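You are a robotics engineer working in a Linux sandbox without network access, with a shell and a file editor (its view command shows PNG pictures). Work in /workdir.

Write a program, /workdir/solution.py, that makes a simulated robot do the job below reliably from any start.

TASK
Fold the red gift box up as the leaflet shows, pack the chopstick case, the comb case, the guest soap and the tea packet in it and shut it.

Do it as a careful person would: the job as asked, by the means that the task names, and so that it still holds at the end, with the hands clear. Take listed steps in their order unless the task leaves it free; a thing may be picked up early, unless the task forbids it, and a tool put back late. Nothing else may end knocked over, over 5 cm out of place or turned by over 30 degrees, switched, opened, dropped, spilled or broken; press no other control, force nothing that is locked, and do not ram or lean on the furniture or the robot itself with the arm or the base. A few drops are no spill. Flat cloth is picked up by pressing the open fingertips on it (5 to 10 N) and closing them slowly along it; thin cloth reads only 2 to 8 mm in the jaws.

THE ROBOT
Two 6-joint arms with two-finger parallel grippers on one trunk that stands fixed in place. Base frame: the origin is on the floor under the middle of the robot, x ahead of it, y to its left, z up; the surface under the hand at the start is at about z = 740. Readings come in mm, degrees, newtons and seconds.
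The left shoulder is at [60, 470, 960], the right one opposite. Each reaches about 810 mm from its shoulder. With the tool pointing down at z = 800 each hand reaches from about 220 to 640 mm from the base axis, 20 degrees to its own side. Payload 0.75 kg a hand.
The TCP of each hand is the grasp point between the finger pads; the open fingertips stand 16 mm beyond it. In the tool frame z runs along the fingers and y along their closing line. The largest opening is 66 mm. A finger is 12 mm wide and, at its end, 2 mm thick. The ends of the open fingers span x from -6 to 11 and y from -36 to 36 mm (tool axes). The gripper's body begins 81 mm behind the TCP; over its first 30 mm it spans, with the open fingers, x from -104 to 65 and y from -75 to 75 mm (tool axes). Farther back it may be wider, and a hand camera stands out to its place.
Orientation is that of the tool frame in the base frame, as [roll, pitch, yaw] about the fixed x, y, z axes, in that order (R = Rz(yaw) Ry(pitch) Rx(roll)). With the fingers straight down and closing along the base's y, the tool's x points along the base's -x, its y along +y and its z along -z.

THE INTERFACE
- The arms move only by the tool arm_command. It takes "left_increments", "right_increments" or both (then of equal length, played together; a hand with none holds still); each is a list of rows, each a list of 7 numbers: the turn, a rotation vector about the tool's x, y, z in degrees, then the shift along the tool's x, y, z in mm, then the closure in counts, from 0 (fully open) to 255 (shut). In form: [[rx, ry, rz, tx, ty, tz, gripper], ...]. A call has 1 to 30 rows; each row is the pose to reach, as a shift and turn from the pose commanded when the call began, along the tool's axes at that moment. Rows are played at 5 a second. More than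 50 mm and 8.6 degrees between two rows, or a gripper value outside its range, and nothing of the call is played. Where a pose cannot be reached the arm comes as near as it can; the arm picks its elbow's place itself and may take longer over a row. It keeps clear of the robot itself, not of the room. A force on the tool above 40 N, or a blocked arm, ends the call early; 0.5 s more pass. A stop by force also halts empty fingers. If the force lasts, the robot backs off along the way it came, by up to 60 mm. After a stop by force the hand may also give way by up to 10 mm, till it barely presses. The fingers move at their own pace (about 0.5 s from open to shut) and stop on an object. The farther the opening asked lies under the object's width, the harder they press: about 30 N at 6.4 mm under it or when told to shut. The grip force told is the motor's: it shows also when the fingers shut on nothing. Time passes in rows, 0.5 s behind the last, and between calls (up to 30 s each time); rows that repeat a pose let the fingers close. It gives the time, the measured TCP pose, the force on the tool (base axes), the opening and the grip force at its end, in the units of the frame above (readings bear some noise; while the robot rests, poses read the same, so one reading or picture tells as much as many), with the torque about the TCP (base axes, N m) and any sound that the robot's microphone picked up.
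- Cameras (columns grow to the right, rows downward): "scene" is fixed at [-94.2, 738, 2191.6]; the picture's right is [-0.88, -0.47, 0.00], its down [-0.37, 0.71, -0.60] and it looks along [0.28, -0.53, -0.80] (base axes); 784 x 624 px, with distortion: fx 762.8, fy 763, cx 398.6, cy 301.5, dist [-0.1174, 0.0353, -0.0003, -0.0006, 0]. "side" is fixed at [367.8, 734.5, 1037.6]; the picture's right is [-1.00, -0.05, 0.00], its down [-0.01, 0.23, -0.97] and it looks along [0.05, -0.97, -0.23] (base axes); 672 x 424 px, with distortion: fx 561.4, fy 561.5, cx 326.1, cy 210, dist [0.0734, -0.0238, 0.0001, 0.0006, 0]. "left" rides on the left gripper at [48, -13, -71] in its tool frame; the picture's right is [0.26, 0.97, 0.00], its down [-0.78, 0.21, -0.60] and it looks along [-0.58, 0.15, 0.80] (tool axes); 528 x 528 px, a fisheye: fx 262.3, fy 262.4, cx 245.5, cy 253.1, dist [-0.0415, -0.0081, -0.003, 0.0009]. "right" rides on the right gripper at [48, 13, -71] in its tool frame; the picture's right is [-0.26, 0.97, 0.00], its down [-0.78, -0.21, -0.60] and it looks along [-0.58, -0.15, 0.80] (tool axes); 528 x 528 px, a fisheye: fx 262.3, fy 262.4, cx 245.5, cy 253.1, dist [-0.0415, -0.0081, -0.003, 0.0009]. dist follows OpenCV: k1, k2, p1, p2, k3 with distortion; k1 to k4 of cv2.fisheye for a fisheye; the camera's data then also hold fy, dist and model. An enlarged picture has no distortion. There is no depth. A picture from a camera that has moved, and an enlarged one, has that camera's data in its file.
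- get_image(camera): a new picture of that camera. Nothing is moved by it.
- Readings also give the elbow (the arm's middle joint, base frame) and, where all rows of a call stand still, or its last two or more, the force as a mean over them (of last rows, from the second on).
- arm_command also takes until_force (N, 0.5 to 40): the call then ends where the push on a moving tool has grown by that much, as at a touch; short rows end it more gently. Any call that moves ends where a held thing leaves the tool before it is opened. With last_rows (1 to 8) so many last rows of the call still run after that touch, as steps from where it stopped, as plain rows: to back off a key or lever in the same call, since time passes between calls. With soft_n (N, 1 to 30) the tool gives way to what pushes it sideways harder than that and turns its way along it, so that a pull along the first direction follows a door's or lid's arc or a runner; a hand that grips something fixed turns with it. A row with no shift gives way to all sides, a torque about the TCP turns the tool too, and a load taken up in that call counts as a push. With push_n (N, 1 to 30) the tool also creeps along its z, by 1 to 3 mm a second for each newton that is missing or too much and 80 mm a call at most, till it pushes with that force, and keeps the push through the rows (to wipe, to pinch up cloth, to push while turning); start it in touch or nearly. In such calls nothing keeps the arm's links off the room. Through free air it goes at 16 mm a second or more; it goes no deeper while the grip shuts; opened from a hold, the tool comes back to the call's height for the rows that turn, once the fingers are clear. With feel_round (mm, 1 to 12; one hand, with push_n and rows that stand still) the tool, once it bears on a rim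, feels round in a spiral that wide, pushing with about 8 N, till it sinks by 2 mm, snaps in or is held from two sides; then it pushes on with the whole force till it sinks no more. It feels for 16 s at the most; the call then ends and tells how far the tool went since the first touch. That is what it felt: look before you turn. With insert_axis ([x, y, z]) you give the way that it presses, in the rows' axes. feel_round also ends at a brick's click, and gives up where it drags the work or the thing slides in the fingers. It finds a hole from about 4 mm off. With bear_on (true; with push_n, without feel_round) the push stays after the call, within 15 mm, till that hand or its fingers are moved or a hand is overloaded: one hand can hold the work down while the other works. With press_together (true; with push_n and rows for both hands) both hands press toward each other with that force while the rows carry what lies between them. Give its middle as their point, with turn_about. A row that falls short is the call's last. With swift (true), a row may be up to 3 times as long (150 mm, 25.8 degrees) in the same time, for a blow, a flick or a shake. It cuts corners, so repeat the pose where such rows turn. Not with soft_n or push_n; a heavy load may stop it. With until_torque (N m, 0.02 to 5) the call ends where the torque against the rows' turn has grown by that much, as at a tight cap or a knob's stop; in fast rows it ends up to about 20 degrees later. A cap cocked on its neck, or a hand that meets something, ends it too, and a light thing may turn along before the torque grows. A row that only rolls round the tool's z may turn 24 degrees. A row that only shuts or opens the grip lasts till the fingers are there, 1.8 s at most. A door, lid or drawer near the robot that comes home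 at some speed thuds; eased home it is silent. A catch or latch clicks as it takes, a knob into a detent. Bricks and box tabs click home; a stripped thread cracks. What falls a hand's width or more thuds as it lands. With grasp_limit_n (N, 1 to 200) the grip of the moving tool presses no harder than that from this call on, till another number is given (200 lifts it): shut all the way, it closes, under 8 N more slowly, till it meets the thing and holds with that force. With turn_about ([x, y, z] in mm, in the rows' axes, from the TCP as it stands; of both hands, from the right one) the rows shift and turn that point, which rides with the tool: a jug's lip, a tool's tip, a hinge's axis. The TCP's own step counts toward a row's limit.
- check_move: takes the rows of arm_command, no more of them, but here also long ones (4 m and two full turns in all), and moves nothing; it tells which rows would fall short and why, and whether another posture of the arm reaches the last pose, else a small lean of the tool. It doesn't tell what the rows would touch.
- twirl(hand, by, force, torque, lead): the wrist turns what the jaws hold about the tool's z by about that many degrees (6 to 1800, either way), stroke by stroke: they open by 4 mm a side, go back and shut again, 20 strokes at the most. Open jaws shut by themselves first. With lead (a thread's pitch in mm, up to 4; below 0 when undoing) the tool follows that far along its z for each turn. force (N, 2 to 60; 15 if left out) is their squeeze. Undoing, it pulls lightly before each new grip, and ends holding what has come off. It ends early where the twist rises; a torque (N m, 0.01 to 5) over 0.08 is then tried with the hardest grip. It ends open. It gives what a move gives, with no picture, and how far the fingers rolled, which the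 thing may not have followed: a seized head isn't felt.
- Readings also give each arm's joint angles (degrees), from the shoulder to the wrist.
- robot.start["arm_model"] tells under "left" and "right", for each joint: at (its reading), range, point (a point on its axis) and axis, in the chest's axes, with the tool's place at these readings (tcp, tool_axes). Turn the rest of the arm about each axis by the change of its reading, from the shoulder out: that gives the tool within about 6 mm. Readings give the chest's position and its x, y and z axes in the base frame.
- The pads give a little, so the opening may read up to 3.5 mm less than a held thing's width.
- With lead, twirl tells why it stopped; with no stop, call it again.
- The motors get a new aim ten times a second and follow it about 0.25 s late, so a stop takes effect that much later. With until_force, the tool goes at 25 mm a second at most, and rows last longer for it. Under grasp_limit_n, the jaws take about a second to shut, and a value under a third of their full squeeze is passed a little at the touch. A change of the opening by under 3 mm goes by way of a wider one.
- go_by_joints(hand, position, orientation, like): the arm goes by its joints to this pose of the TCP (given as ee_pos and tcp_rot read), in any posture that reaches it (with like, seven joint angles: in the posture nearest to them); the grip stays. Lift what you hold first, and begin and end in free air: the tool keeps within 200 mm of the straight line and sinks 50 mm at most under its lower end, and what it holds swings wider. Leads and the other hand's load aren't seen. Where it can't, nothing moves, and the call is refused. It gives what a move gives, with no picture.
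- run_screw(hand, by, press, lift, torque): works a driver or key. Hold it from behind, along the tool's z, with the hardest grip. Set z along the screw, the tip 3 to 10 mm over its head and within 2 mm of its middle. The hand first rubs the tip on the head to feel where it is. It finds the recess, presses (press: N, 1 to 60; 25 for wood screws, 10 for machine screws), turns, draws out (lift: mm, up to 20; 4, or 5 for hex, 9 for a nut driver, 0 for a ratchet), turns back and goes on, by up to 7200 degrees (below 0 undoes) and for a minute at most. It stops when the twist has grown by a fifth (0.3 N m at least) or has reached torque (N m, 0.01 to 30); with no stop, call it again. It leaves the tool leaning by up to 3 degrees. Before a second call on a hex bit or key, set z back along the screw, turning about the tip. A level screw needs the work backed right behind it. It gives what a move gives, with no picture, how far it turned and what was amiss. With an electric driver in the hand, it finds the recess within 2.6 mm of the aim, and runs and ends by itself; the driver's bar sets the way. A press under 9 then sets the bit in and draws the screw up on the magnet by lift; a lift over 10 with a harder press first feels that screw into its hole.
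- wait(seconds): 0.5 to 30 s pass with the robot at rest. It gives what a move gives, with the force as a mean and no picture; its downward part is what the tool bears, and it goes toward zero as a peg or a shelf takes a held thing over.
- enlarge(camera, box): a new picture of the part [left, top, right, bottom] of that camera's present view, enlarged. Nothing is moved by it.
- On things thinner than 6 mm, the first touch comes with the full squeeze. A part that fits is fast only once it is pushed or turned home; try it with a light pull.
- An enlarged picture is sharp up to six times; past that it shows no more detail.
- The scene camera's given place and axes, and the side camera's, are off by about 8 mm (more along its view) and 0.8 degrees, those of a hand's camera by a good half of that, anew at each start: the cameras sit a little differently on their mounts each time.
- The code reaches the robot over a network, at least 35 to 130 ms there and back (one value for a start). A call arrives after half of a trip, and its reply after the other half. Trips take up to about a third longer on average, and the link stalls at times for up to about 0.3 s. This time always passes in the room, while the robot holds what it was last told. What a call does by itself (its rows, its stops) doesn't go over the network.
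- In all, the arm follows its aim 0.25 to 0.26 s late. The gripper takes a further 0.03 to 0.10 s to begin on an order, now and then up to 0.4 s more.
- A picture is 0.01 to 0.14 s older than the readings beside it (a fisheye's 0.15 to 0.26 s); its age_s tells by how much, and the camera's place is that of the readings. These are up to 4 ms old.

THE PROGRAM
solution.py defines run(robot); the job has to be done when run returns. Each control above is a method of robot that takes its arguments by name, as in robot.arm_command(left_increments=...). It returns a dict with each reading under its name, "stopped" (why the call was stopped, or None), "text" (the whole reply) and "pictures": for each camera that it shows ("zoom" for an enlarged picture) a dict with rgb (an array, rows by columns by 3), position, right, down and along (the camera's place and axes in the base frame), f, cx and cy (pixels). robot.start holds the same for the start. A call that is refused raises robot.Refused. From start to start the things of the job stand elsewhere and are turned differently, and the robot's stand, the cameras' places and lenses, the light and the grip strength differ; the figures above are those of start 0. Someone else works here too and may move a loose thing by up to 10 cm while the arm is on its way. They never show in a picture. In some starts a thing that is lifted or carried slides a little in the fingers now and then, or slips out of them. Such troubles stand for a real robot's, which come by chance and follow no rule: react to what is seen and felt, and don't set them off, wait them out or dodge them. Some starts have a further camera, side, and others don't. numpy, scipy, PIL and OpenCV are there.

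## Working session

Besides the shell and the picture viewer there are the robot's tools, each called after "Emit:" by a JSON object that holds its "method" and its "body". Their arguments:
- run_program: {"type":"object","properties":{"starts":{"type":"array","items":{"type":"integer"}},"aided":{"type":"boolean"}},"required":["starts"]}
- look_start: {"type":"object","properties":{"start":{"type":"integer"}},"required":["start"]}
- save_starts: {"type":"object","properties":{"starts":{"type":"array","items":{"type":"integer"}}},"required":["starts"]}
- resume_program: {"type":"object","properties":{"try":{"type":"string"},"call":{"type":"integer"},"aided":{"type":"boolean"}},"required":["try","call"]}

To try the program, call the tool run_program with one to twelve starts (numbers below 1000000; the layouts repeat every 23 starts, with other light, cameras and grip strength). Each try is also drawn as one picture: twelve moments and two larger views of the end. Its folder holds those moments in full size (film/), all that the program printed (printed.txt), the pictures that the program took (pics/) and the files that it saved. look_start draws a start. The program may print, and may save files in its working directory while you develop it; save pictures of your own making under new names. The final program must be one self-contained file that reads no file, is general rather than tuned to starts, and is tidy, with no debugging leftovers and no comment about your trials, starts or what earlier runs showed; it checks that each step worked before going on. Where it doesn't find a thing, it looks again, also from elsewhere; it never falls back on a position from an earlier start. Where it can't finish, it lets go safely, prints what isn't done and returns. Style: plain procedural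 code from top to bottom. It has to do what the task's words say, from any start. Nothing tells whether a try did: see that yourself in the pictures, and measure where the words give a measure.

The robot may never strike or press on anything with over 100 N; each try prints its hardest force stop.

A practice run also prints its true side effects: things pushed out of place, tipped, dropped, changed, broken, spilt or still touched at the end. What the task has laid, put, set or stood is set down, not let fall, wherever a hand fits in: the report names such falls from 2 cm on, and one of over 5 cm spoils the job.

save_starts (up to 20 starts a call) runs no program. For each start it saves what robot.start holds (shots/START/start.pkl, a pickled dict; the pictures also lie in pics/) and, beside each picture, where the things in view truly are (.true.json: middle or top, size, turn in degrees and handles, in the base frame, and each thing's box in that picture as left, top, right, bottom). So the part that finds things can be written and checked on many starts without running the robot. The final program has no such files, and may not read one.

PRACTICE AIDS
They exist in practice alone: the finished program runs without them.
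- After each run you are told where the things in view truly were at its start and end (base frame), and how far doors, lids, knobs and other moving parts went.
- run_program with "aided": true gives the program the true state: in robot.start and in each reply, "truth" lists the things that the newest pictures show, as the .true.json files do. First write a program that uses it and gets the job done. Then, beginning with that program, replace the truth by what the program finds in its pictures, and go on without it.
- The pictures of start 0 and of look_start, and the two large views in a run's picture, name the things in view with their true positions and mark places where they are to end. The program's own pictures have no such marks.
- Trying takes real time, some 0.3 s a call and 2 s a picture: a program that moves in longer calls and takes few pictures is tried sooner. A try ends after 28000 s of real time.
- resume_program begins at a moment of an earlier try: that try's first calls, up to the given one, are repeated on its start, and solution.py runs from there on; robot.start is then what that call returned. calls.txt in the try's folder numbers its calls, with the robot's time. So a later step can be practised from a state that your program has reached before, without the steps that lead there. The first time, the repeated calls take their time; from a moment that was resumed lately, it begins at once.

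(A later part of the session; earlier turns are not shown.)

```bash
cd /workdir && cp dev/clean_070.py solution.py && for d in runs/071_start*; do echo "== $d"; grep -E "steer|press -1|press 13|press 7|BOXMOVED|NOT DONE|backed" $d/dev.txt | tail -16 | cut -c1-220; done | head -230
```

```text
== runs/071_start148
  BOXMOVED 260 raise_front [372.0, -97.0, 746.0] 0.0 -> [372.0, -98.0, 741.0] 0.0 0
  BOXMOVED 388 fold_right_ears [374.0, -96.0, 741.0] 0.0 -> [412.0, 38.0, 741.0] -2.0 0
  BOXMOVED 460 bring_near [417.0, 46.0, 741.0] -1.0 -> [353.0, -21.0, 742.0] 0.0 0
  [654] steer 94 46 [ 65.8   8.1 167. ] F [15.4 -8.  -5.9] lid=2.0 tuck=49.4 Lwing=85.4 Rwing=89.1 back=85.3 front=85.4? [351.0, -23.0, 741.0] 0.0 0 gap 42.2
  [655] steer 82 58 [ 41.   10.2 160. ] F [12.9 -9.  -1.8] lid=13.7 tuck=66.0 Lwing=85.4 Rwing=89.1 back=85.3 front=85.4? [351.0, -23.0, 741.0] 0.0 0 gap 42.3
  [656] steer 74 74 [ 23.1   8.6 153.2] F [12.1 -9.1 -0.3] lid=22.7 tuck=76.2 Lwing=85.4 Rwing=89.1 back=85.3 front=85.4? [351.0, -23.0, 741.0] 0.0 0 gap 42.4
  [657] steer 66 88 [  9.4   7.7 142.4] F [10.2 -8.9 -0.3] lid=31.9 tuck=86.8 Lwing=85.4 Rwing=89.1 back=85.3 front=85.4 [351.0, -23.0, 741.0] 0.0 0 gap 42.4
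  [658] steer 60 98 [  5.4   7.5 126.9] F [-1.4  2.8  4.8] lid=37.0 tuck=101.7 Lwing=85.4 Rwing=89.1 back=85.4 front=85.4 [351.0, -24.0, 741.0] 0.0 0 gap 46.4
  [661] backed [68.8 -7.1 35.2] F [-5.4 -4.6  4.4]  [351.0, -24.0, 741.0] 0.0 0 gap 40.3
  [662] steer 50 105 [ -5.7   7.4 115.2] F [ 7.  -9.  -0.6] lid=45.7 tuck=102.5 Lwing=87.0 Rwing=89.1 back=85.6 front=85.4 [350.0, -23.0, 741.0] 0.0 0 gap 48.9
  [663] steer 40 107 [-14.2   5.8 100.5] F [-8.1 11.8  3. ] lid=56.4 tuck=102.0 Lwing=87.7 Rwing=89.1 back=85.6 front=85.4 [350.0, -24.0, 741.0] 0.0 0 gap 50.1
  [664] steer 30 107 [-21.9   6.2  84.8] F [  5.1 -12.6  -0.9] lid=67.3 tuck=100.2 Lwing=87.8 Rwing=89.1 back=85.6 front=85.4 [350.0, -24.0, 741.0] 0.0 0 gap 49.9
  [665] steer 18 105 [-27.3   6.4  67.6] F [-1.1 -2.6  3.9] lid=79.0 tuck=96.8 Lwing=87.8 Rwing=89.1 back=85.6 front=85.4 [350.0, -24.0, 741.0] 0.0 0 gap 49.3
  [670] press 13 [-31.9   8.6  65.4] F [-3.8  8.4  3.7] lid=83.0 tuck=91.2 Lwing=87.9 Rwing=89.1 back=85.6 front=85.4 [348.0, -23.0, 741.0] 0.0 0 gap 57.9
  [671] press 7 [-37.    9.8  63. ] F [-3.8  8.4  2.7] lid=90.2 tuck=87.4 Lwing=87.9 Rwing=89.1 back=85.6 front=85.3 [347.0, -23.0, 741.0] 0.0 0 gap 65.8
  [672] press -1 [-37.2   9.1  60.9] F [-4.2  8.9  4.9] lid=96.5 tuck=82.4 Lwing=88.0 Rwing=89.1 back=85.6 front=85.3 [347.0, -23.0, 741.0] 0.0 0 gap 65.7
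== runs/071_start150
  BOXMOVED 247 raise_front [366.0, -105.0, 746.0] 0.0 -> [367.0, -105.0, 741.0] 0.0 0
  BOXMOVED 375 fold_right_ears [366.0, -105.0, 741.0] 0.0 -> [412.0, 32.0, 741.0] -2.0 0
  BOXMOVED 444 bring_near [416.0, 37.0, 741.0] -1.0 -> [346.0, -31.0, 741.0] -2.0 0
  [639] steer 95 46 [ 67.3   7.3 167.7] F [14.9 -8.8 -5.8] lid=0.7 tuck=50.6 Lwing=87.0 Rwing=89.1 back=85.2 front=85.2? [343.0, -34.0, 741.0] -1.0 0 gap 41.6
  [640] steer 82 58 [ 41.    9.9 159.9] F [11.3 -7.6 -2.2] lid=13.1 tuck=65.2 Lwing=87.0 Rwing=89.1 back=85.2 front=85.2? [343.0, -34.0, 741.0] -1.0 0 gap 41.5
  [641] steer 74 74 [ 24.4   9.3 153.1] F [12.7 -9.2 -0.8] lid=20.8 tuck=78.1 Lwing=87.0 Rwing=89.1 back=85.2 front=85.2? [343.0, -34.0, 741.0] -1.0 0 gap 41.5
  [642] steer 66 88 [  9.6   7.9 141.9] F [ 9.4 -9.  -0.5] lid=29.8 tuck=88.3 Lwing=87.0 Rwing=89.1 back=85.2 front=85.2 [343.0, -34.0, 741.0] -1.0 0 gap 41.6
  [643] steer 60 98 [  5.7   8.1 129. ] F [-6.6  7.8  4.2] lid=34.3 tuck=100.8 Lwing=87.0 Rwing=89.1 back=85.2 front=85.2 [343.0, -34.0, 741.0] -1.0 0 gap 46.1
  [646] backed [67.3 -6.1 34.8] F [-7.8 -6.2  3.7]  [343.0, -35.0, 741.0] -1.0 0 gap 40.2
  [647] steer 50 105 [ -6.4   7.2 115.1] F [ 7.5 -9.8 -0.2] lid=46.0 tuck=103.2 Lwing=87.0 Rwing=89.1 back=85.3 front=85.2 [343.0, -35.0, 741.0] -1.0 0 gap 46.1
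  [648] steer 40 107 [-13.4   7.8 100.3] F [-7.5 10.2  2.7] lid=54.7 tuck=103.7 Lwing=87.7 Rwing=89.1 back=85.3 front=85.2 [343.0, -34.0, 741.0] -1.0 0 gap 50.2
  [649] steer 30 107 [-20.6   6.8  86.3] F [  5.8 -10.8  -1.6] lid=65.3 tuck=102.8 Lwing=87.8 Rwing=89.1 back=85.4 front=85.2 [343.0, -35.0, 741.0] -1.0 0 gap 50.1
  [650] steer 18 105 [-26.    7.5  67.6] F [ 1.  -5.6  3. ] lid=78.3 tuck=100.6 Lwing=87.8 Rwing=89.1 back=85.4 front=85.2 [344.0, -35.0, 741.0] -1.0 0 gap 50.0
  [655] press 13 [-32.9  10.5  65.5] F [-3.9  7.7  3.1] lid=83.2 tuck=90.8 Lwing=87.9 Rwing=89.1 back=85.4 front=85.2 [342.0, -34.0, 741.0] -1.0 0 gap 58.0
  [656] press 7 [-37.8  10.5  64.7] F [-3.9  7.9  2.5] lid=88.6 tuck=88.2 Lwing=87.9 Rwing=89.1 back=85.4 front=85.2 [342.0, -34.0, 741.0] -1.0 0 gap 66.1
  [657] press -1 [-39.2  10.4  60.4] F [-5.2 10.2  3.7] lid=96.8 tuck=82.1 Lwing=88.0 Rwing=89.1 back=85.4 front=85.2 [342.0, -34.0, 741.0] -1.0 0 gap 66.0
== runs/071_start151
  BOXMOVED 380 fold_right_ears [372.0, -97.0, 741.0] -2.0 -> [411.0, 34.0, 741.0] -2.0 0
  BOXMOVED 451 bring_near [416.0, 40.0, 741.0] -1.0 -> [349.0, -31.0, 741.0] -1.0 0
  [631] steer 96 46 [ 67.8   8.8 165.4] F [16.2 -8.5 -6.2] lid=-0.6 tuck=51.0 Lwing=87.6 Rwing=90.2 back=85.5 front=85.8? [347.0, -32.0, 741.0] -3.0 0 gap 41.5
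  [632] steer 82 58 [ 40.5  11.  159.5] F [13.7 -8.5 -3. ] lid=12.5 tuck=66.0 Lwing=87.6 Rwing=90.2 back=85.5 front=85.8? [347.0, -32.0, 741.0] -3.0 0 gap 41.6
  [633] steer 74 74 [ 23.7   9.6 151.4] F [11.7 -9.  -1.5] lid=20.7 tuck=80.2 Lwing=87.6 Rwing=90.2 back=85.6 front=85.8? [347.0, -32.0, 741.0] -3.0 0 gap 41.7
  [634] steer 66 88 [  9.9   8.5 141.8] F [10.5 -7.9  0.3] lid=29.2 tuck=89.8 Lwing=87.6 Rwing=90.2 back=85.6 front=85.8 [347.0, -32.0, 741.0] -3.0 0 gap 41.7
  [635] steer 60 98 [  6.5   8.4 130.2] F [-4.7  5.1  4.3] lid=32.8 tuck=101.1 Lwing=87.6 Rwing=90.2 back=85.6 front=85.8 [347.0, -32.0, 741.0] -3.0 0 gap 46.5
  [638] backed [66.3 -6.6 33.9] F [-9.  -7.2  3.8]  [347.0, -32.0, 741.0] -3.0 0 gap 40.2
  [639] steer 50 105 [ -5.9   7.8 115.1] F [ 7.8 -8.8  0.1] lid=44.8 tuck=105.2 Lwing=87.6 Rwing=90.2 back=85.6 front=85.8? [347.0, -32.0, 741.0] -3.0 0 gap 46.7
  [640] steer 40 107 [-11.1   7.5 100.6] F [-2.3  2.6  3.9] lid=53.6 tuck=111.2 Lwing=87.7 Rwing=90.1 back=85.8 front=85.8 [347.0, -32.0, 741.0] -2.0 0 gap 48.0
  [641] steer 30 107 [-19.4   8.4  85.3] F [  6.  -10.9  -0.6] lid=63.9 tuck=113.0 Lwing=87.8 Rwing=90.1 back=86.1 front=85.8 [345.0, -31.0, 741.0] -3.0 0 gap 47.8
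  [642] steer 18 105 [-24.7   7.7  70.5] F [ 2.6 -8.2 -0.2] lid=75.2 tuck=109.3 Lwing=87.8 Rwing=90.1 back=86.2 front=85.7 [346.0, -32.0, 741.0] -3.0 0 gap 47.8
  [647] press 13 [-32.    9.   66.6] F [-3.3  7.6  2.1] lid=81.5 tuck=92.5 Lwing=87.9 Rwing=90.1 back=86.3 front=85.7 [346.0, -32.0, 741.0] -3.0 0 gap 58.5
  [648] press 7 [-38.1   9.8  64.6] F [-4.5  7.7  1.1] lid=88.6 tuck=88.8 Lwing=87.9 Rwing=90.1 back=86.3 front=85.7 [346.0, -31.0, 741.0] -3.0 0 gap 66.0
  [649] press -1 [-38.4   9.8  60.9] F [-5.   7.9  3.9] lid=95.9 tuck=83.1 Lwing=88.0 Rwing=90.1 back=86.3 front=85.7 [346.0, -31.0, 741.0] -3.0 0 gap 66.0
== runs/071_start152
  BOXMOVED 249 raise_front [374.0, -90.0, 745.0] -3.0 -> [376.0, -90.0, 746.0] -2.0 3
  BOXMOVED 378 fold_right_ears [377.0, -89.0, 741.0] -2.0 -> [410.0, 43.0, 741.0] -1.0 0
  BOXMOVED 447 bring_near [414.0, 50.0, 741.0] 0.0 -> [345.0, -20.0, 741.0] -1.0 0
  [628] steer 96 46 [ 68.6   9.  167.3] F [13.  -7.6 -4.5] lid=-0.5 tuck=50.3 Lwing=87.5 Rwing=88.2 back=85.4 front=85.7? [343.0, -25.0, 741.0] 0.0 0 gap 42.1
  [629] steer 82 58 [ 40.1  10.5 159.7] F [13.  -8.2 -3.1] lid=13.1 tuck=65.3 Lwing=87.5 Rwing=88.2 back=85.4 front=85.7? [343.0, -25.0, 741.0] 0.0 0 gap 42.7
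  [630] steer 74 74 [ 23.6   9.7 152.7] F [11.7 -9.1 -1.3] lid=21.2 tuck=78.8 Lwing=87.5 Rwing=88.2 back=85.4 front=85.7? [343.0, -25.0, 741.0] 0.0 0 gap 42.0
  [631] steer 66 88 [  9.6   8.1 142.6] F [ 8.3 -6.5 -1.1] lid=29.3 tuck=88.9 Lwing=87.5 Rwing=88.2 back=85.5 front=85.7 [343.0, -25.0, 741.0] 0.0 0 gap 41.9
  [632] steer 60 98 [  6.3   8.8 128.5] F [-7.6  8.9  3.5] lid=34.4 tuck=102.2 Lwing=87.5 Rwing=88.2 back=85.5 front=85.7 [343.0, -25.0, 741.0] 0.0 0 gap 46.1
  [635] backed [67.3 -5.8 36.6] F [-3.7 -2.8  2.9]  [343.0, -25.0, 741.0] 0.0 0 gap 40.6
  [636] steer 50 105 [ -6.5   7.4 114.9] F [ 7.  -9.  -0.2] lid=45.6 tuck=104.1 Lwing=87.5 Rwing=88.2 back=85.5 front=85.7 [343.0, -25.0, 741.0] 0.0 0 gap 46.1
  [637] steer 40 107 [-12.6   6.5 100.4] F [-5.8  6.4  2.9] lid=54.4 tuck=105.9 Lwing=87.7 Rwing=88.2 back=85.5 front=85.7 [343.0, -25.0, 741.0] 0.0 0 gap 50.1
  [638] steer 30 107 [-20.1   7.4  85.8] F [  5.7 -11.8   0.2] lid=65.1 tuck=104.3 Lwing=87.8 Rwing=88.2 back=85.5 front=85.7 [343.0, -25.0, 741.0] 0.0 0 gap 50.1
  [639] steer 18 105 [-25.9   7.9  69. ] F [ 0.  -2.1  3.8] lid=77.1 tuck=101.1 Lwing=87.8 Rwing=88.2 back=85.5 front=85.7 [343.0, -25.0, 741.0] -1.0 0 gap 50.1
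  [644] press 13 [-31.7   8.6  66.6] F [-2.4  8.3  2.7] lid=82.2 tuck=91.6 Lwing=87.9 Rwing=88.2 back=85.6 front=85.7 [342.0, -24.0, 741.0] 0.0 0 gap 57.9
  [645] press 7 [-37.    9.1  64.6] F [-4.6 10.1  2. ] lid=88.8 tuck=88.4 Lwing=87.9 Rwing=88.3 back=85.6 front=85.7 [341.0, -24.0, 741.0] 0.0 0 gap 66.1
  [646] press -1 [-38.6   8.7  60.5] F [-7.3 10.1  5.4] lid=96.6 tuck=82.3 Lwing=88.0 Rwing=88.4 back=85.6 front=85.7 [341.0, -24.0, 741.0] 0.0 0 gap 66.0
== runs/071_start153
  BOXMOVED 266 raise_front [373.0, -97.0, 747.0] -3.0 -> [373.0, -98.0, 741.0] -3.0 0
  BOXMOVED 396 fold_right_ears [375.0, -96.0, 741.0] -3.0 -> [415.0, 35.0, 741.0] 0.0 0
  BOXMOVED 466 bring_near [417.0, 42.0, 741.0] 0.0 -> [349.0, -27.0, 741.0] -1.0 0
  [646] steer 96 46 [ 68.8   8.9 166. ] F [ 16.1 -10.   -5.2] lid=-1.0 tuck=50.1 Lwing=87.2 Rwing=87.3 back=85.6 front=85.7? [349.0, -29.0, 741.0] -1.0 0 gap 41.3
  [647] steer 82 58 [ 40.3  10.5 159.7] F [14.3 -8.5 -2.1] lid=12.8 tuck=65.2 Lwing=87.2 Rwing=87.3 back=85.6 front=85.7? [349.0, -29.0, 741.0] -1.0 0 gap 41.8
  [648] steer 74 74 [ 23.5  10.3 152.2] F [12.  -9.1 -0.8] lid=21.3 tuck=78.7 Lwing=87.2 Rwing=87.3 back=85.6 front=85.7? [349.0, -29.0, 741.0] -1.0 0 gap 41.8
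  [649] steer 66 88 [  9.1   9.2 141.6] F [  9.9 -10.4  -0.6] lid=30.5 tuck=88.4 Lwing=87.2 Rwing=87.3 back=85.6 front=85.7 [349.0, -29.0, 741.0] -1.0 0 gap 41.7
  [650] steer 60 98 [  5.8   9.  130. ] F [-7.9  8.9  3.7] lid=33.6 tuck=100.4 Lwing=87.2 Rwing=87.3 back=85.6 front=85.7 [349.0, -29.0, 741.0] -1.0 0 gap 46.5
  [653] backed [67.2 -4.6 34.8] F [-1.8 -1.   1.8]  [349.0, -30.0, 741.0] -1.0 0 gap 39.8
  [654] steer 50 105 [ -7.3   7.9 115.2] F [ 7.7 -9.4  0.4] lid=45.8 tuck=102.2 Lwing=87.2 Rwing=87.3 back=85.7 front=85.7 [349.0, -30.0, 741.0] -1.0 0 gap 46.5
  [655] steer 40 107 [-14.    7.5 100.6] F [-8.6 11.   2.7] lid=55.4 tuck=102.7 Lwing=87.7 Rwing=87.8 back=85.7 front=85.7 [349.0, -30.0, 741.0] -1.0 0 gap 50.1
  [656] steer 30 107 [-21.4   7.   85.4] F [  4.4 -10.8  -2. ] lid=66.5 tuck=101.8 Lwing=87.8 Rwing=87.9 back=85.7 front=85.7 [350.0, -30.0, 741.0] -1.0 0 gap 50.0
  [657] steer 18 105 [-26.9   7.6  67.8] F [ 0.  -3.4  4.2] lid=78.7 tuck=98.3 Lwing=87.8 Rwing=88.1 back=85.7 front=85.7 [350.0, -30.0, 741.0] -1.0 0 gap 50.1
  [662] press 13 [-31.4   9.   65.8] F [-3.6 10.2  2.4] lid=82.4 tuck=91.6 Lwing=87.9 Rwing=88.2 back=85.7 front=85.6 [348.0, -29.0, 741.0] -1.0 0 gap 58.0
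  [663] press 7 [-36.1   9.9  65.5] F [-4.   9.8  3.3] lid=87.8 tuck=89.0 Lwing=87.9 Rwing=88.2? back=85.7 front=85.5 [347.0, -29.0, 741.0] 0.0 0 gap 66.2
  [664] press -1 [-37.3   9.3  60.6] F [-6.5 11.9  4.8] lid=96.4 tuck=82.5 Lwing=88.0 Rwing=88.2? back=85.7 front=85.5 [346.0, -29.0, 741.0] 0.0 0 gap 65.6
== runs/071_start154
  BOXMOVED 451 bring_near [417.0, 49.0, 741.0] 0.0 -> [343.0, -27.0, 741.0] -1.0 0
  BOXMOVED 531 comb case [343.0, -26.0, 741.0] -1.0 -> [343.0, -33.0, 741.0] -1.0 0
  [662] steer 95 46 [ 67.    9.4 166.7] F [13.7 -8.7 -5.9] lid=1.1 tuck=50.1 Lwing=87.2 Rwing=88.8 back=85.0 front=85.0? [340.0, -33.0, 741.0] 0.0 0 gap 41.5
  [663] steer 82 58 [ 41.1   9.8 159.5] F [14.  -9.8 -2.1] lid=13.4 tuck=67.8 Lwing=87.2 Rwing=88.8 back=85.0 front=85.0? [340.0, -33.0, 741.0] 0.0 0 gap 41.4
  [664] steer 74 74 [ 22.7   9.3 152. ] F [ 12.  -10.3  -0.9] lid=22.8 tuck=78.1 Lwing=87.2 Rwing=88.8 back=85.0 front=85.0? [340.0, -33.0, 741.0] 0.0 0 gap 41.5
  [665] steer 66 88 [  9.3   8.  141.7] F [ 10.3 -10.1  -0.7] lid=31.7 tuck=87.7 Lwing=87.2 Rwing=88.8 back=85.0 front=85.0 [340.0, -33.0, 741.0] 0.0 0 gap 41.4
  [666] steer 60 98 [  4.1   8.8 129.5] F [-6.8  7.9  3.2] lid=36.4 tuck=97.4 Lwing=87.2 Rwing=88.8 back=85.0 front=85.0 [340.0, -33.0, 741.0] 0.0 0 gap 46.6
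  [669] backed [67.3 -6.7 33.8] F [-7.5 -6.1  3.6]  [340.0, -33.0, 741.0] 0.0 0 gap 40.2
  [670] steer 50 105 [ -7.7   8.  115. ] F [  7.7 -10.4   0.2] lid=47.3 tuck=101.1 Lwing=87.2 Rwing=88.8 back=85.1 front=85.0 [340.0, -33.0, 741.0] 0.0 0 gap 46.2
  [671] steer 40 107 [-14.3   7.4 100.3] F [-8.4 12.8  3.5] lid=56.2 tuck=101.3 Lwing=87.7 Rwing=88.8 back=85.1 front=85.0 [340.0, -34.0, 741.0] 0.0 0 gap 50.7
  BOXMOVED 672 steer 30 [340.0, -34.0, 741.0] 0.0 -> [335.0, -33.0, 741.0] -1.0 0
  [672] steer 30 107 [-20.8   8.2  85.4] F [  5.1 -13.2  -0.1] lid=64.4 tuck=109.3 Lwing=87.7 Rwing=88.8 back=85.5 front=85.0 [335.0, -33.0, 741.0] -1.0 0 gap 50.3
  [673] steer 18 105 [-23.9   8.6  69. ] F [-0.3 -2.5  5.8] lid=76.5 tuck=106.0 Lwing=87.8 Rwing=88.8 back=85.5 front=85.0 [338.0, -33.0, 741.0] -1.0 0 gap 50.9
  [678] press 13 [-30.9   9.6  65.9] F [-4.7  8.9  3. ] lid=82.5 tuck=91.1 Lwing=87.8 Rwing=88.8 back=85.5 front=85.0 [337.0, -33.0, 741.0] -1.0 0 gap 58.4
  [679] press 7 [-37.1  10.5  63.4] F [-6.  10.2  2.6] lid=89.9 tuck=87.5 Lwing=87.9 Rwing=88.8? back=85.6 front=85.0 [335.0, -32.0, 741.0] -1.0 0 gap 66.1
  [680] press -1 [-37.7  10.2  60.9] F [-5.7 10.6  4.3] lid=96.6 tuck=82.3 Lwing=87.9 Rwing=88.8? back=85.6 front=85.0 [335.0, -32.0, 741.0] -1.0 0 gap 66.1
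== runs/071_start155
  BOXMOVED 379 fold_right_ears [374.0, -101.0, 741.0] 1.0 -> [413.0, 36.0, 741.0] -1.0 0
  BOXMOVED 448 bring_near [418.0, 42.0, 741.0] 0.0 -> [344.0, -28.0, 741.0] -1.0 0
  BOXMOVED 510 comb case [344.0, -30.0, 741.0] -1.0 -> [344.0, -38.0, 741.0] -1.0 0
  [627] steer 93 46 [ 63.9   9.  166.5] F [12.8 -7.9 -4.8] lid=1.7 tuck=50.5 Lwing=87.9 Rwing=87.6 back=85.6 front=85.8? [341.0, -40.0, 741.0] 0.0 0 gap 42.3
  [628] steer 82 58 [ 40.1  10.4 158.8] F [13.6 -8.8 -2.7] lid=13.3 tuck=65.6 Lwing=87.9 Rwing=87.6 back=85.6 front=85.8? [341.0, -40.0, 741.0] 0.0 0 gap 42.4
  [629] steer 74 74 [ 23.6  10.3 151.5] F [10.1 -8.8 -0.7] lid=21.8 tuck=77.8 Lwing=87.9 Rwing=87.6 back=85.7 front=85.8? [341.0, -40.0, 741.0] 0.0 0 gap 42.4
  [630] steer 66 88 [  9.3   8.8 140.3] F [10.  -8.4 -1.1] lid=31.3 tuck=89.2 Lwing=87.9 Rwing=87.6 back=85.7 front=85.8 [341.0, -40.0, 741.0] 0.0 0 gap 42.3
  [631] steer 60 98 [  5.    7.4 129.6] F [-5.2  6.1  2.3] lid=35.2 tuck=97.5 Lwing=87.9 Rwing=87.5 back=85.7 front=85.8 [341.0, -40.0, 741.0] 0.0 0 gap 48.8
  [634] backed [66.5 -6.9 33.1] F [-7.3 -6.5  3.9]  [341.0, -40.0, 741.0] 0.0 0 gap 39.7
  [635] steer 50 105 [ -6.3   7.6 115.5] F [  7.1 -10.9   0. ] lid=45.5 tuck=103.8 Lwing=87.9 Rwing=87.5 back=85.8 front=85.8 [341.0, -40.0, 741.0] 0.0 0 gap 46.0
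  [636] steer 40 107 [-12.6   6.9 101.3] F [-3.8  6.4  4.3] lid=54.2 tuck=105.9 Lwing=87.9 Rwing=87.7 back=85.9 front=85.8 [341.0, -40.0, 741.0] 0.0 0 gap 50.1
  [637] steer 30 107 [-20.6   6.9  85.9] F [  4.9 -11.1  -1.3] lid=66.3 tuck=103.8 Lwing=87.9 Rwing=87.9 back=85.9 front=85.8 [341.0, -40.0, 741.0] 0.0 0 gap 50.1
  [638] steer 18 105 [-26.1   8.3  67.8] F [ 0.4 -3.4  4. ] lid=78.8 tuck=101.5 Lwing=87.9 Rwing=88.1 back=85.9 front=85.8 [341.0, -38.0, 741.0] 0.0 0 gap 50.0
  [643] press 13 [-29.5   9.7  67.6] F [-2.5  8.5  2.2] lid=81.8 tuck=92.0 Lwing=87.9 Rwing=88.2 back=85.9 front=85.7 [340.0, -38.0, 741.0] 0.0 0 gap 58.3
  [644] press 7 [-36.5   9.1  65.3] F [-3.5  8.4  3.1] lid=88.9 tuck=88.5 Lwing=87.9 Rwing=88.2? back=85.9 front=85.7 [337.0, -39.0, 741.0] -1.0 0 gap 65.8
  [645] press -1 [-38.4   9.3  62.1] F [-5.6  9.6  4. ] lid=96.2 tuck=82.7 Lwing=88.0 Rwing=88.2? back=85.9 front=85.7 [337.0, -39.0, 741.0] -1.0 0 gap 65.8
== runs/071_start156
NOT DONE raise the left flap
  BOXMOVED 400 fold_right_ears [379.0, -98.0, 741.0] 0.0 -> [418.0, 37.0, 741.0] -1.0 0
  BOXMOVED 469 bring_near [421.0, 43.0, 741.0] -1.0 -> [351.0, -27.0, 741.0] -1.0 0
  [649] steer 93 46 [ 64.    9.4 166.4] F [13.4 -8.7 -5.2] lid=1.5 tuck=49.9 Lwing=86.2 Rwing=87.5 back=85.6 front=86.1? [348.0, -33.0, 741.0] -1.0 0 gap 42.3
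  [650] steer 82 58 [ 40.6  10.7 158.7] F [11.4 -7.2 -2.5] lid=15.0 tuck=62.7 Lwing=86.2 Rwing=87.5 back=85.7 front=86.1? [348.0, -33.0, 741.0] -1.0 0 gap 42.4
  [651] steer 74 74 [ 23.6  10.5 151.1] F [ 9.8 -5.9 -0.6] lid=24.7 tuck=74.6 Lwing=86.2 Rwing=87.5 back=85.7 front=86.1? [348.0, -33.0, 741.0] -1.0 0 gap 42.5
  [652] steer 66 88 [ 10.2   9.  141.6] F [ 8.8 -8.5  0.7] lid=34.0 tuck=85.5 Lwing=86.2 Rwing=87.5 back=85.7 front=86.1 [348.0, -33.0, 741.0] -1.0 0 gap 42.3
  [653] steer 60 98 [  3.5   7.7 128.2] F [-7.3  8.7  3.2] lid=40.2 tuck=94.3 Lwing=86.3 Rwing=87.5 back=85.7 front=86.1 [350.0, -34.0, 741.0] 0.0 0 gap 47.0
  [656] backed [69.2 -7.2 34.3] F [-7.1 -6.4  3.4]  [351.0, -34.0, 741.0] 0.0 0 gap 40.1
  [657] steer 50 105 [ -9.4   6.8 113.9] F [ 3.8 -8.  -0.1] lid=51.7 tuck=94.1 Lwing=87.7 Rwing=87.7 back=85.7 front=86.1 [351.0, -34.0, 741.0] 0.0 0 gap 46.9
  [658] steer 40 107 [-17.1   6.3  98.3] F [-6.9  7.3  2.3] lid=61.3 tuck=92.9 Lwing=87.7 Rwing=87.8 back=85.7 front=86.1 [351.0, -34.0, 741.0] 0.0 0 gap 49.8
  [659] steer 30 107 [-23.6   5.6  85.9] F [  3.1 -12.    0. ] lid=68.5 tuck=91.9 Lwing=87.8 Rwing=87.9 back=85.7 front=86.1 [351.0, -34.0, 741.0] 0.0 0 gap 49.8
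  [660] steer 18 105 [-27.6   5.6  71.5] F [-0.5 -2.4  3.8] lid=76.0 tuck=93.8 Lwing=87.8 Rwing=88.1 back=85.7 front=86.1 [351.0, -34.0, 741.0] 0.0 0 gap 49.8
  [665] press 13 [-30.6   8.6  66.8] F [-2.3  6.6  2.3] lid=81.4 tuck=92.3 Lwing=87.9 Rwing=88.2 back=85.8 front=86.0 [348.0, -33.0, 741.0] 0.0 0 gap 58.5
  [666] press 7 [-37.1   9.6  63.7] F [-4.4  8.7  2.6] lid=89.1 tuck=88.3 Lwing=87.9 Rwing=88.3 back=85.8 front=86.0 [346.0, -32.0, 741.0] 0.0 0 gap 66.0
  [667] press -1 [-37.3   9.7  60.6] F [-5.1  8.3  4.6] lid=96.4 tuck=82.6 Lwing=88.0 Rwing=88.4 back=85.8 front=86.0 [346.0, -32.0, 741.0] 0.0 0 gap 66.0
== runs/071_start157
  BOXMOVED 265 raise_front [364.0, -100.0, 747.0] -1.0 -> [364.0, -101.0, 741.0] -1.0 0
  BOXMOVED 393 fold_right_ears [366.0, -101.0, 741.0] -2.0 -> [404.0, 33.0, 741.0] -2.0 0
  BOXMOVED 462 bring_near [409.0, 41.0, 741.0] 0.0 -> [342.0, -27.0, 741.0] -1.0 0
  [641] steer 95 46 [ 67.7   8.1 167.7] F [13.5 -7.8 -5.9] lid=-0.7 tuck=51.7 Lwing=90.1 Rwing=89.7 back=85.7 front=85.7? [338.0, -30.0, 741.0] 0.0 0 gap 41.8
  [642] steer 82 58 [ 40.7  10.3 159.2] F [12.2 -7.9 -2.2] lid=12.7 tuck=66.1 Lwing=90.1 Rwing=89.7 back=85.7 front=85.7? [338.0, -30.0, 741.0] 0.0 0 gap 41.4
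  [643] steer 74 74 [ 24.2  10.  152.8] F [11.2 -9.1 -1.3] lid=20.0 tuck=79.9 Lwing=90.1 Rwing=89.7 back=85.7 front=85.7? [338.0, -30.0, 741.0] 0.0 0 gap 41.6
  [644] steer 66 88 [  9.8   8.1 142.6] F [ 8.7 -9.4 -0.5] lid=28.8 tuck=89.1 Lwing=90.1 Rwing=89.7 back=85.7 front=85.7 [338.0, -30.0, 741.0] 0.0 0 gap 41.6
  [645] steer 60 98 [  4.3   7.6 129.2] F [-6.6  8.6  4.3] lid=34.5 tuck=99.7 Lwing=90.1 Rwing=89.7 back=85.7 front=85.7 [338.0, -30.0, 741.0] 0.0 0 gap 46.1
  [648] backed [66.8 -7.1 35.7] F [-9.4 -7.2  3.4]  [338.0, -30.0, 741.0] 0.0 0 gap 40.0
  [649] steer 50 105 [ -7.8   7.3 114.8] F [ 3.8 -7.1 -0.8] lid=46.3 tuck=102.2 Lwing=90.1 Rwing=89.7 back=85.8 front=85.7 [338.0, -30.0, 741.0] -1.0 0 gap 46.2
  [650] steer 40 107 [-13.6   7.   98.6] F [-5.9  7.8  3. ] lid=56.0 tuck=106.3 Lwing=90.1 Rwing=89.7 back=85.8 front=85.7 [338.0, -30.0, 741.0] -1.0 0 gap 49.8
  [651] steer 30 107 [-20.7   6.9  84.6] F [  4.1 -12.3  -1.3] lid=66.5 tuck=104.2 Lwing=90.1 Rwing=89.7 back=85.8 front=85.7 [338.0, -30.0, 741.0] -1.0 0 gap 49.8
  [652] steer 18 105 [-27.5   7.4  67.3] F [-2.1 -0.3  5.2] lid=78.7 tuck=98.9 Lwing=90.1 Rwing=89.7 back=85.8 front=85.7 [338.0, -30.0, 741.0] -1.0 0 gap 50.1
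  [657] press 13 [-31.2   8.4  66. ] F [-3.3  8.   3.6] lid=82.2 tuck=91.8 Lwing=90.1 Rwing=89.7 back=85.9 front=85.5 [336.0, -29.0, 741.0] -1.0 0 gap 57.8
  [658] press 7 [-36.2   9.   63.6] F [-3.4  8.8  1.8] lid=88.8 tuck=88.3 Lwing=90.1 Rwing=89.7 back=85.9 front=85.0 [332.0, -29.0, 741.0] 0.0 0 gap 66.0
  [659] press -1 [-36.9   9.   60.9] F [-5.2 11.   6.1] lid=96.3 tuck=82.6 Lwing=90.1 Rwing=89.7? back=85.9 front=85.0 [331.0, -29.0, 741.0] 0.0 0 gap 65.7
== runs/071_start158
  BOXMOVED 423 fold_right_ears [368.0, -99.0, 741.0] 0.0 -> [408.0, 36.0, 741.0] -1.0 0
  BOXMOVED 492 bring_near [411.0, 40.0, 741.0] 0.0 -> [347.0, -27.0, 741.0] -1.0 0
  [672] steer 95 46 [ 66.5   8.7 168.1] F [11.5 -9.8 -5.2] lid=0.6 tuck=50.5 Lwing=89.2 Rwing=87.7 back=85.5 front=85.7? [343.0, -31.0, 741.0] 1.0 0 gap 41.9
  [673] steer 82 58 [ 40.8  10.9 159.6] F [11.2 -8.  -2.1] lid=12.7 tuck=66.5 Lwing=89.2 Rwing=87.7 back=85.5 front=85.7? [343.0, -31.0, 741.0] 1.0 0 gap 42.1
  [674] steer 74 74 [ 24.1   9.8 152.8] F [10.  -9.2  0. ] lid=20.5 tuck=79.4 Lwing=89.2 Rwing=87.7 back=85.6 front=85.7? [343.0, -31.0, 741.0] 1.0 0 gap 42.1
  [675] steer 66 88 [ 10.2   8.  140.9] F [ 8.7 -7.8 -0.2] lid=29.2 tuck=91.4 Lwing=89.2 Rwing=87.7 back=85.6 front=85.7 [343.0, -31.0, 741.0] 1.0 0 gap 42.1
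  [676] steer 60 98 [  5.7   7.8 127.1] F [-5.4  6.7  4.3] lid=35.0 tuck=103.7 Lwing=89.2 Rwing=87.7 back=85.6 front=85.7 [343.0, -31.0, 741.0] 1.0 0 gap 46.1
  [679] backed [67.3 -6.5 35.7] F [-8.6 -5.6  3.8]  [343.0, -31.0, 741.0] 1.0 0 gap 40.2
  [680] steer 50 105 [ -6.2   6.5 114.4] F [ 6.4 -9.6  0. ] lid=45.7 tuck=104.9 Lwing=89.2 Rwing=87.7 back=85.7 front=85.7 [343.0, -31.0, 741.0] 1.0 0 gap 46.1
  [681] steer 40 107 [-12.5   6.3 100.3] F [-5.9  9.3  2.1] lid=54.1 tuck=105.9 Lwing=89.2 Rwing=87.7 back=85.7 front=85.7 [343.0, -31.0, 741.0] 1.0 0 gap 50.1
  [682] steer 30 107 [-19.8   6.7  85.2] F [ 3.7 -9.9  0. ] lid=65.0 tuck=105.3 Lwing=89.2 Rwing=87.9 back=85.7 front=85.7 [343.0, -31.0, 741.0] 1.0 0 gap 50.1
  [683] steer 18 105 [-26.    6.8  66.8] F [-1.3 -0.9  5.5] lid=78.3 tuck=101.7 Lwing=89.2 Rwing=88.1 back=85.7 front=85.7 [343.0, -31.0, 741.0] 1.0 0 gap 50.8
  [688] press 13 [-30.8   8.1  65. ] F [-2.8  6.2  2.9] lid=82.6 tuck=91.5 Lwing=89.2 Rwing=88.2 back=85.7 front=85.7 [342.0, -31.0, 741.0] 1.0 0 gap 58.3
  BOXMOVED 689 press [342.0, -31.0, 741.0] 1.0 -> [335.0, -30.0, 741.0] 1.0 0
  [689] press 7 [-35.3   8.9  63.5] F [-3.9  8.1  3.6] lid=88.4 tuck=88.5 Lwing=89.2 Rwing=88.3 back=85.7 front=85.1 [335.0, -30.0, 741.0] 1.0 0 gap 66.0
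  [690] press -1 [-36.6   8.4  60.8] F [-4.8  9.7  4.9] lid=96.4 tuck=82.5 Lwing=89.2 Rwing=88.4 back=85.7 front=85.1 [335.0, -30.0, 741.0] 1.0 0 gap 65.7
== runs/071_start159
  BOXMOVED 375 fold_right_ears [371.0, -104.0, 741.0] 1.0 -> [414.0, 37.0, 741.0] -1.0 0
  BOXMOVED 444 bring_near [415.0, 39.0, 741.0] 0.0 -> [341.0, -32.0, 741.0] -1.0 0
  BOXMOVED 508 comb case [341.0, -31.0, 741.0] -1.0 -> [341.0, -38.0, 741.0] -1.0 0
  [624] steer 95 46 [ 68.3   8.4 168. ] F [15.5 -8.6 -5.3] lid=-0.9 tuck=51.9 Lwing=89.4 Rwing=87.5 back=85.6 front=85.9? [340.0, -38.0, 741.0] -1.0 0 gap 42.0
  [625] steer 82 58 [ 41.5  11.1 159.7] F [12.  -8.  -3.1] lid=11.1 tuck=61.3 Lwing=89.4 Rwing=87.5 back=85.6 front=85.9? [340.0, -38.0, 741.0] -1.0 0 gap 42.5
  [626] steer 74 74 [ 25.3  10.4 152.7] F [ 12.6 -10.3  -1.7] lid=19.0 tuck=76.5 Lwing=89.4 Rwing=87.5 back=85.6 front=85.9? [340.0, -38.0, 741.0] -1.0 0 gap 42.6
  [627] steer 66 88 [ 11.6   8.7 143.4] F [10.5 -8.7  0.9] lid=26.7 tuck=87.1 Lwing=89.4 Rwing=87.5 back=85.6 front=85.9 [340.0, -38.0, 741.0] -1.0 0 gap 42.6
  [628] steer 60 98 [  6.    8.1 129.8] F [-8.5  7.1  2.4] lid=32.9 tuck=99.0 Lwing=89.4 Rwing=87.5 back=85.7 front=85.9 [340.0, -38.0, 741.0] -1.0 0 gap 46.4
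  [631] backed [66.6 -5.6 34.8] F [-7.5 -6.2  3.2]  [340.0, -39.0, 741.0] -1.0 0 gap 39.7
  [632] steer 50 105 [ -6.8   7.  116.1] F [  7.8 -11.   -0.8] lid=44.5 tuck=101.0 Lwing=89.4 Rwing=87.5 back=85.7 front=85.9? [340.0, -39.0, 741.0] -1.0 0 gap 46.0
  [633] steer 40 107 [-14.6   7.  100.6] F [-7.9  9.8  2.1] lid=54.8 tuck=101.2 Lwing=89.4 Rwing=87.7 back=85.7 front=85.9 [340.0, -38.0, 741.0] -1.0 0 gap 50.1
  [634] steer 30 107 [-21.7   6.2  86.6] F [  4.3 -11.3  -0.9] lid=65.4 tuck=100.6 Lwing=89.4 Rwing=87.9 back=85.7 front=85.9 [341.0, -39.0, 741.0] -1.0 0 gap 50.1
  [635] steer 18 105 [-28.1   6.6  66.8] F [-1.  -1.2  4.2] lid=78.9 tuck=97.9 Lwing=89.4 Rwing=88.1 back=85.7 front=85.9 [341.0, -37.0, 741.0] -1.0 0 gap 50.6
  [640] press 13 [-30.9   9.2  67. ] F [-3.2  8.6  3.2] lid=81.2 tuck=92.2 Lwing=89.4 Rwing=88.2 back=85.8 front=85.8 [340.0, -36.0, 741.0] -1.0 0 gap 58.1
  [641] press 7 [-37.7   9.4  63.9] F [-4.7  9.7  1.4] lid=88.9 tuck=88.4 Lwing=89.4 Rwing=88.3 back=85.8 front=85.8 [337.0, -36.0, 741.0] -1.0 0 gap 66.0
  [642] press -1 [-38.4  10.   59.5] F [-5.6 10.9  3. ] lid=96.4 tuck=82.6 Lwing=89.4 Rwing=88.4 back=85.8 front=85.8 [337.0, -36.0, 741.0] -1.0 0 gap 66.0
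== runs/071_start160
  BOXMOVED 446 bring_near [421.0, 42.0, 741.0] 0.0 -> [348.0, -30.0, 741.0] -1.0 0
  BOXMOVED 448 bring_near [347.0, -30.0, 741.0] -1.0 -> [349.0, -23.0, 741.0] -2.0 0
  BOXMOVED 552 comb case [348.0, -25.0, 741.0] -2.0 -> [348.0, -32.0, 741.0] -2.0 0
  [680] steer 93 46 [ 63.6   8.2 166. ] F [16.7 -9.4 -5.2] lid=1.8 tuck=52.3 Lwing=87.7 Rwing=87.8 back=85.6 front=85.9? [347.0, -32.0, 741.0] -2.0 0 gap 41.6
  [681] steer 82 58 [ 40.6  10.6 159.7] F [15.5 -9.7 -4.1] lid=13.0 tuck=64.5 Lwing=87.7 Rwing=87.8 back=85.6 front=85.9? [347.0, -32.0, 741.0] -2.0 0 gap 41.6
  [682] steer 74 74 [ 24.2  10.5 152.1] F [13.6 -9.1 -0.7] lid=21.1 tuck=79.3 Lwing=87.7 Rwing=87.8 back=85.6 front=85.9? [347.0, -32.0, 741.0] -2.0 0 gap 41.6
  [683] steer 66 88 [ 10.7   8.6 141.6] F [11.4 -9.  -0.8] lid=30.0 tuck=90.8 Lwing=87.7 Rwing=87.8 back=85.6 front=85.9 [347.0, -32.0, 741.0] -2.0 0 gap 41.6
  [684] steer 60 98 [  6.4   7.9 128.7] F [-8.4 10.   3.1] lid=33.7 tuck=103.5 Lwing=87.7 Rwing=87.8 back=85.6 front=85.9 [347.0, -32.0, 741.0] -2.0 0 gap 45.9
  [687] backed [66.5 -6.1 33. ] F [-7.  -7.   3.8]  [347.0, -33.0, 741.0] -2.0 0 gap 40.1
  [688] steer 50 105 [ -6.1   7.4 115.1] F [  9.1 -11.2  -0.3] lid=45.2 tuck=104.6 Lwing=87.7 Rwing=87.8 back=85.7 front=85.9? [346.0, -32.0, 741.0] -2.0 0 gap 45.7
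  [689] steer 40 107 [-12.1   6.6 101.1] F [-8.3 10.8  2.5] lid=53.4 tuck=106.0 Lwing=87.7 Rwing=87.8 back=85.7 front=85.9 [346.0, -32.0, 741.0] -2.0 0 gap 50.7
  [690] steer 30 107 [-20.2   7.6  85.3] F [  6.8 -12.3   0.2] lid=65.3 tuck=104.7 Lwing=87.8 Rwing=87.9 back=85.7 front=85.9 [346.0, -31.0, 741.0] -2.0 0 gap 50.7
  [691] steer 18 105 [-24.3   7.4  68.7] F [ 2.  -5.7  1.7] lid=76.6 tuck=106.9 Lwing=87.8 Rwing=88.1 back=86.4 front=85.9 [347.0, -31.0, 741.0] -2.0 0 gap 48.2
  [696] press 13 [-31.3   8.   66.5] F [-4.4  9.7  2.3] lid=80.9 tuck=93.0 Lwing=87.9 Rwing=88.2 back=86.6 front=85.9 [346.0, -30.0, 741.0] -2.0 0 gap 58.3
  [697] press 7 [-36.3   8.9  65. ] F [-5.6 10.8  2.1] lid=87.5 tuck=89.7 Lwing=87.9 Rwing=88.3 back=86.6 front=85.9 [345.0, -30.0, 741.0] -2.0 0 gap 65.9
  [698] press -1 [-37.5   8.8  60.7] F [-6.8 11.3  3.6] lid=95.6 tuck=83.5 Lwing=88.0 Rwing=88.4 back=86.6 front=85.9 [345.0, -30.0, 741.0] -2.0 0 gap 65.6
```

```bash
cd /workdir && ls runs/070_start148 | head -20 && wc -l runs/070_start148/calls.txt && tail -150 runs/070_start148/calls.txt | cut -c1-200 | head -150; cat runs/070_start148/printed.txt
```

```text
calls.txt
film
film.png
pics
printed.txt
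solution.py
739 runs/070_start148/calls.txt
590 1030.8 s arm_command
591 1031.6 s arm_command
592 1042.2 s wait
593 1043.1 s arm_command
594 1044.1 s arm_command
595 1045.0 s arm_command
596 1046.2 s arm_command
597 1050.6 s arm_command
598 1051.6 s wait
599 1051.7 s enlarge
600 1051.8 s get_image
601 1053.1 s arm_command
602 1054.7 s arm_command
603 1056.0 s arm_command
604 1063.2 s arm_command
605 1064.4 s arm_command
606 1065.5 s wait
607 1065.5 s enlarge
608 1065.6 s get_image
609 1072.5 s arm_command
610 1074.2 s arm_command
611 1075.6 s arm_command
612 1076.7 s arm_command
613 1077.9 s arm_command
614 1078.9 s arm_command
615 1079.9 s wait
616 1080.0 s enlarge
617 1080.0 s get_image
618 1084.2 s arm_command
619 1085.5 s arm_command
620 1086.5 s arm_command
621 1087.4 s arm_command
622 1088.4 s arm_command
623 1089.4 s arm_command
624 1090.3 s arm_command
625 1091.3 s arm_command
626 1092.3 s arm_command
627 1093.2 s arm_command
628 1094.0 s arm_command
629 1104.5 s wait
630 1105.5 s arm_command
631 1106.5 s arm_command
632 1107.4 s arm_command
633 1108.8 s arm_command
634 1113.0 s arm_command
635 1114.0 s wait
636 1114.0 s enlarge
637 1114.1 s get_image
638 1115.5 s arm_command
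639 1117.3 s arm_command
640 1118.8 s arm_command
641 1125.5 s arm_command
642 1127.1 s arm_command
643 1128.1 s wait
644 1128.2 s enlarge
645 1128.2 s get_image
646 1132.0 s arm_command
647 1133.7 s arm_command
648 1134.7 s arm_command
649 1136.5 s arm_command
650 1138.0 s arm_command
651 1139.6 s arm_command
652 1141.3 s arm_command
653 1143.7 s arm_command
654 1145.2 s arm_command
655 1147.4 s arm_command
656 1148.8 s arm_command
657 1150.3 s arm_command
658 1152.3 s arm_command
659 1154.2 s arm_command
660 1155.8 s arm_command
661 1158.2 s arm_command
662 1159.5 s arm_command
663 1180.1 s wait
664 1182.9 s arm_command
665 1184.2 s arm_command
666 1185.4 s arm_command
667 1188.2 s arm_command
668 1189.2 s wait
669 1189.3 s enlarge
670 1189.4 s get_image
671 1210.2 s wait
672 1214.6 s arm_command
673 1215.7 s wait
674 1215.7 s enlarge
675 1215.8 s get_image
676 1223.0 s arm_command
677 1224.1 s arm_command
678 1225.5 s arm_command
679 1226.7 s arm_command
680 1227.8 s arm_command
681 1229.6 s arm_command
682 1230.8 s arm_command
683 1231.9 s arm_command
684 1233.7 s arm_command
685 1235.0 s arm_command
686 1242.1 s arm_command
687 1243.7 s arm_command
688 1244.7 s wait
689 1244.8 s enlarge
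690 1244.8 s get_image
691 1247.8 s arm_command
692 1249.6 s arm_command
693 1250.5 s arm_command
694 1251.5 s arm_command
695 1253.1 s arm_command
696 1254.6 s arm_command
697 1255.8 s arm_command
698 1258.2 s arm_command
699 1259.8 s arm_command
700 1261.9 s arm_command
701 1263.3 s arm_command
702 1265.3 s arm_command
703 1267.2 s arm_command
704 1268.7 s arm_command
705 1270.7 s arm_command
706 1273.6 s arm_command
707 1274.9 s arm_command
708 1295.5 s wait
709 1298.3 s arm_command
710 1299.6 s arm_command
711 1300.8 s arm_command
712 1303.6 s arm_command
713 1304.6 s wait
714 1304.7 s enlarge
715 1304.7 s get_image
716 1325.6 s wait
717 1329.6 s arm_command
718 1330.6 s wait
719 1330.6 s enlarge
720 1330.7 s get_image
721 1337.5 s arm_command
722 1338.6 s arm_command
723 1340.3 s arm_command
724 1341.8 s arm_command
725 1343.5 s arm_command
726 1344.9 s arm_command
727 1345.7 s go_by_joints
728 1346.7 s wait
729 1346.8 s enlarge
730 1346.8 s get_image
731 1348.0 s arm_command
732 1349.7 s arm_command
733 1350.5 s arm_command
734 1355.0 s arm_command
735 1356.0 s arm_command
736 1357.7 s arm_command
737 1358.9 s arm_command
738 1365.7 s arm_command
739 1367.6 s arm_command
trouble with the tea packet: the jaws did not close on it
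stopped while trying to shut the lid: stopped in row 4 (right hand): the force on the tool passed its limit at 42 N (the readings are from after the stop); the commanded pose is now the measured one
Gave up: could not shut the lid.
Not done: close box.
```

```bash
cd /workdir && cat dev/y2.py; cat build.py; ls dev
```

```text
def run(robot):
    import traceback
    boot(robot)
    try:
        for step in JOB:
            if phase(step.__name__): step()
        _print('DONE', round(STATE['reply']['clock']),'cpu',round(time.process_time()))
    except Exception as e:
        if 'DRY' in globals(): raise
        print(traceback.format_exc()); _print('FAILED in', STATE['phase'], STATE['robot'].n, repr(e)[:200])
        dump('failed')
import sys,glob
parts=[open(f).read() for f in sorted(glob.glob('/workdir/src/*.py'))]
if len(sys.argv)>1:
    parts.append(open('/workdir/dev/devtools.py').read())
    parts.append('RESUME=%r\n'%(sys.argv[2] if len(sys.argv)>2 else None))
    parts.append('SKIP=%r\n'%(sys.argv[2].split('cp_')[1][:-4] if len(sys.argv)>2 else None))
    parts.append(open(sys.argv[1]).read())
open('/workdir/solution.py','w').write(''.join(parts))
open('/workdir/dev/lib.py','w').write(''.join(l for f in sorted(glob.glob('/workdir/src/*.py')) for l in open(f) if not l.rstrip().endswith('#dev')))
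compile(''.join(parts),'solution.py','exec')
b1.py
b2.py
b3.py
b4.py
b5.py
b6.py
b7.py
base0.py
best.py
box.py
cam.py
clean_070.py
conf.py
devtools.py
e1.py
e2.py
e3.py
fit_008_start5.pkl
fit_008_start9.pkl
geo.py
items.py
kin.py
lg.py
lib.py
lifts.py
m.py
mv.py
p1.py
p2.py
p3.py
p4.py
p5.py
p6.py
p7.py
pr.py
q1.py
q2.py
q3.py
q4.py
q5.py
q6.py
q7.py
q8.py
q9.py
r1.py
r2.py
rolls.py
s1.py
s2.py
s3.py
s4.py
s5.py
stiff.py
t1.py
t2.py
t3.py
t4.py
t5.py
t6.py
t7.py
tl.py
u1.py
v1.py
v2.py
v3.py
v4.py
vd.py
vp.py
w1.py
x1.py
x1_grasp_pitch.py
x2.py
x3.py
x4.py
x4_fork.py
x5.py
x6.py
x7.py
x8.py
x9.py
y1.py
y2.py
z1.py
```

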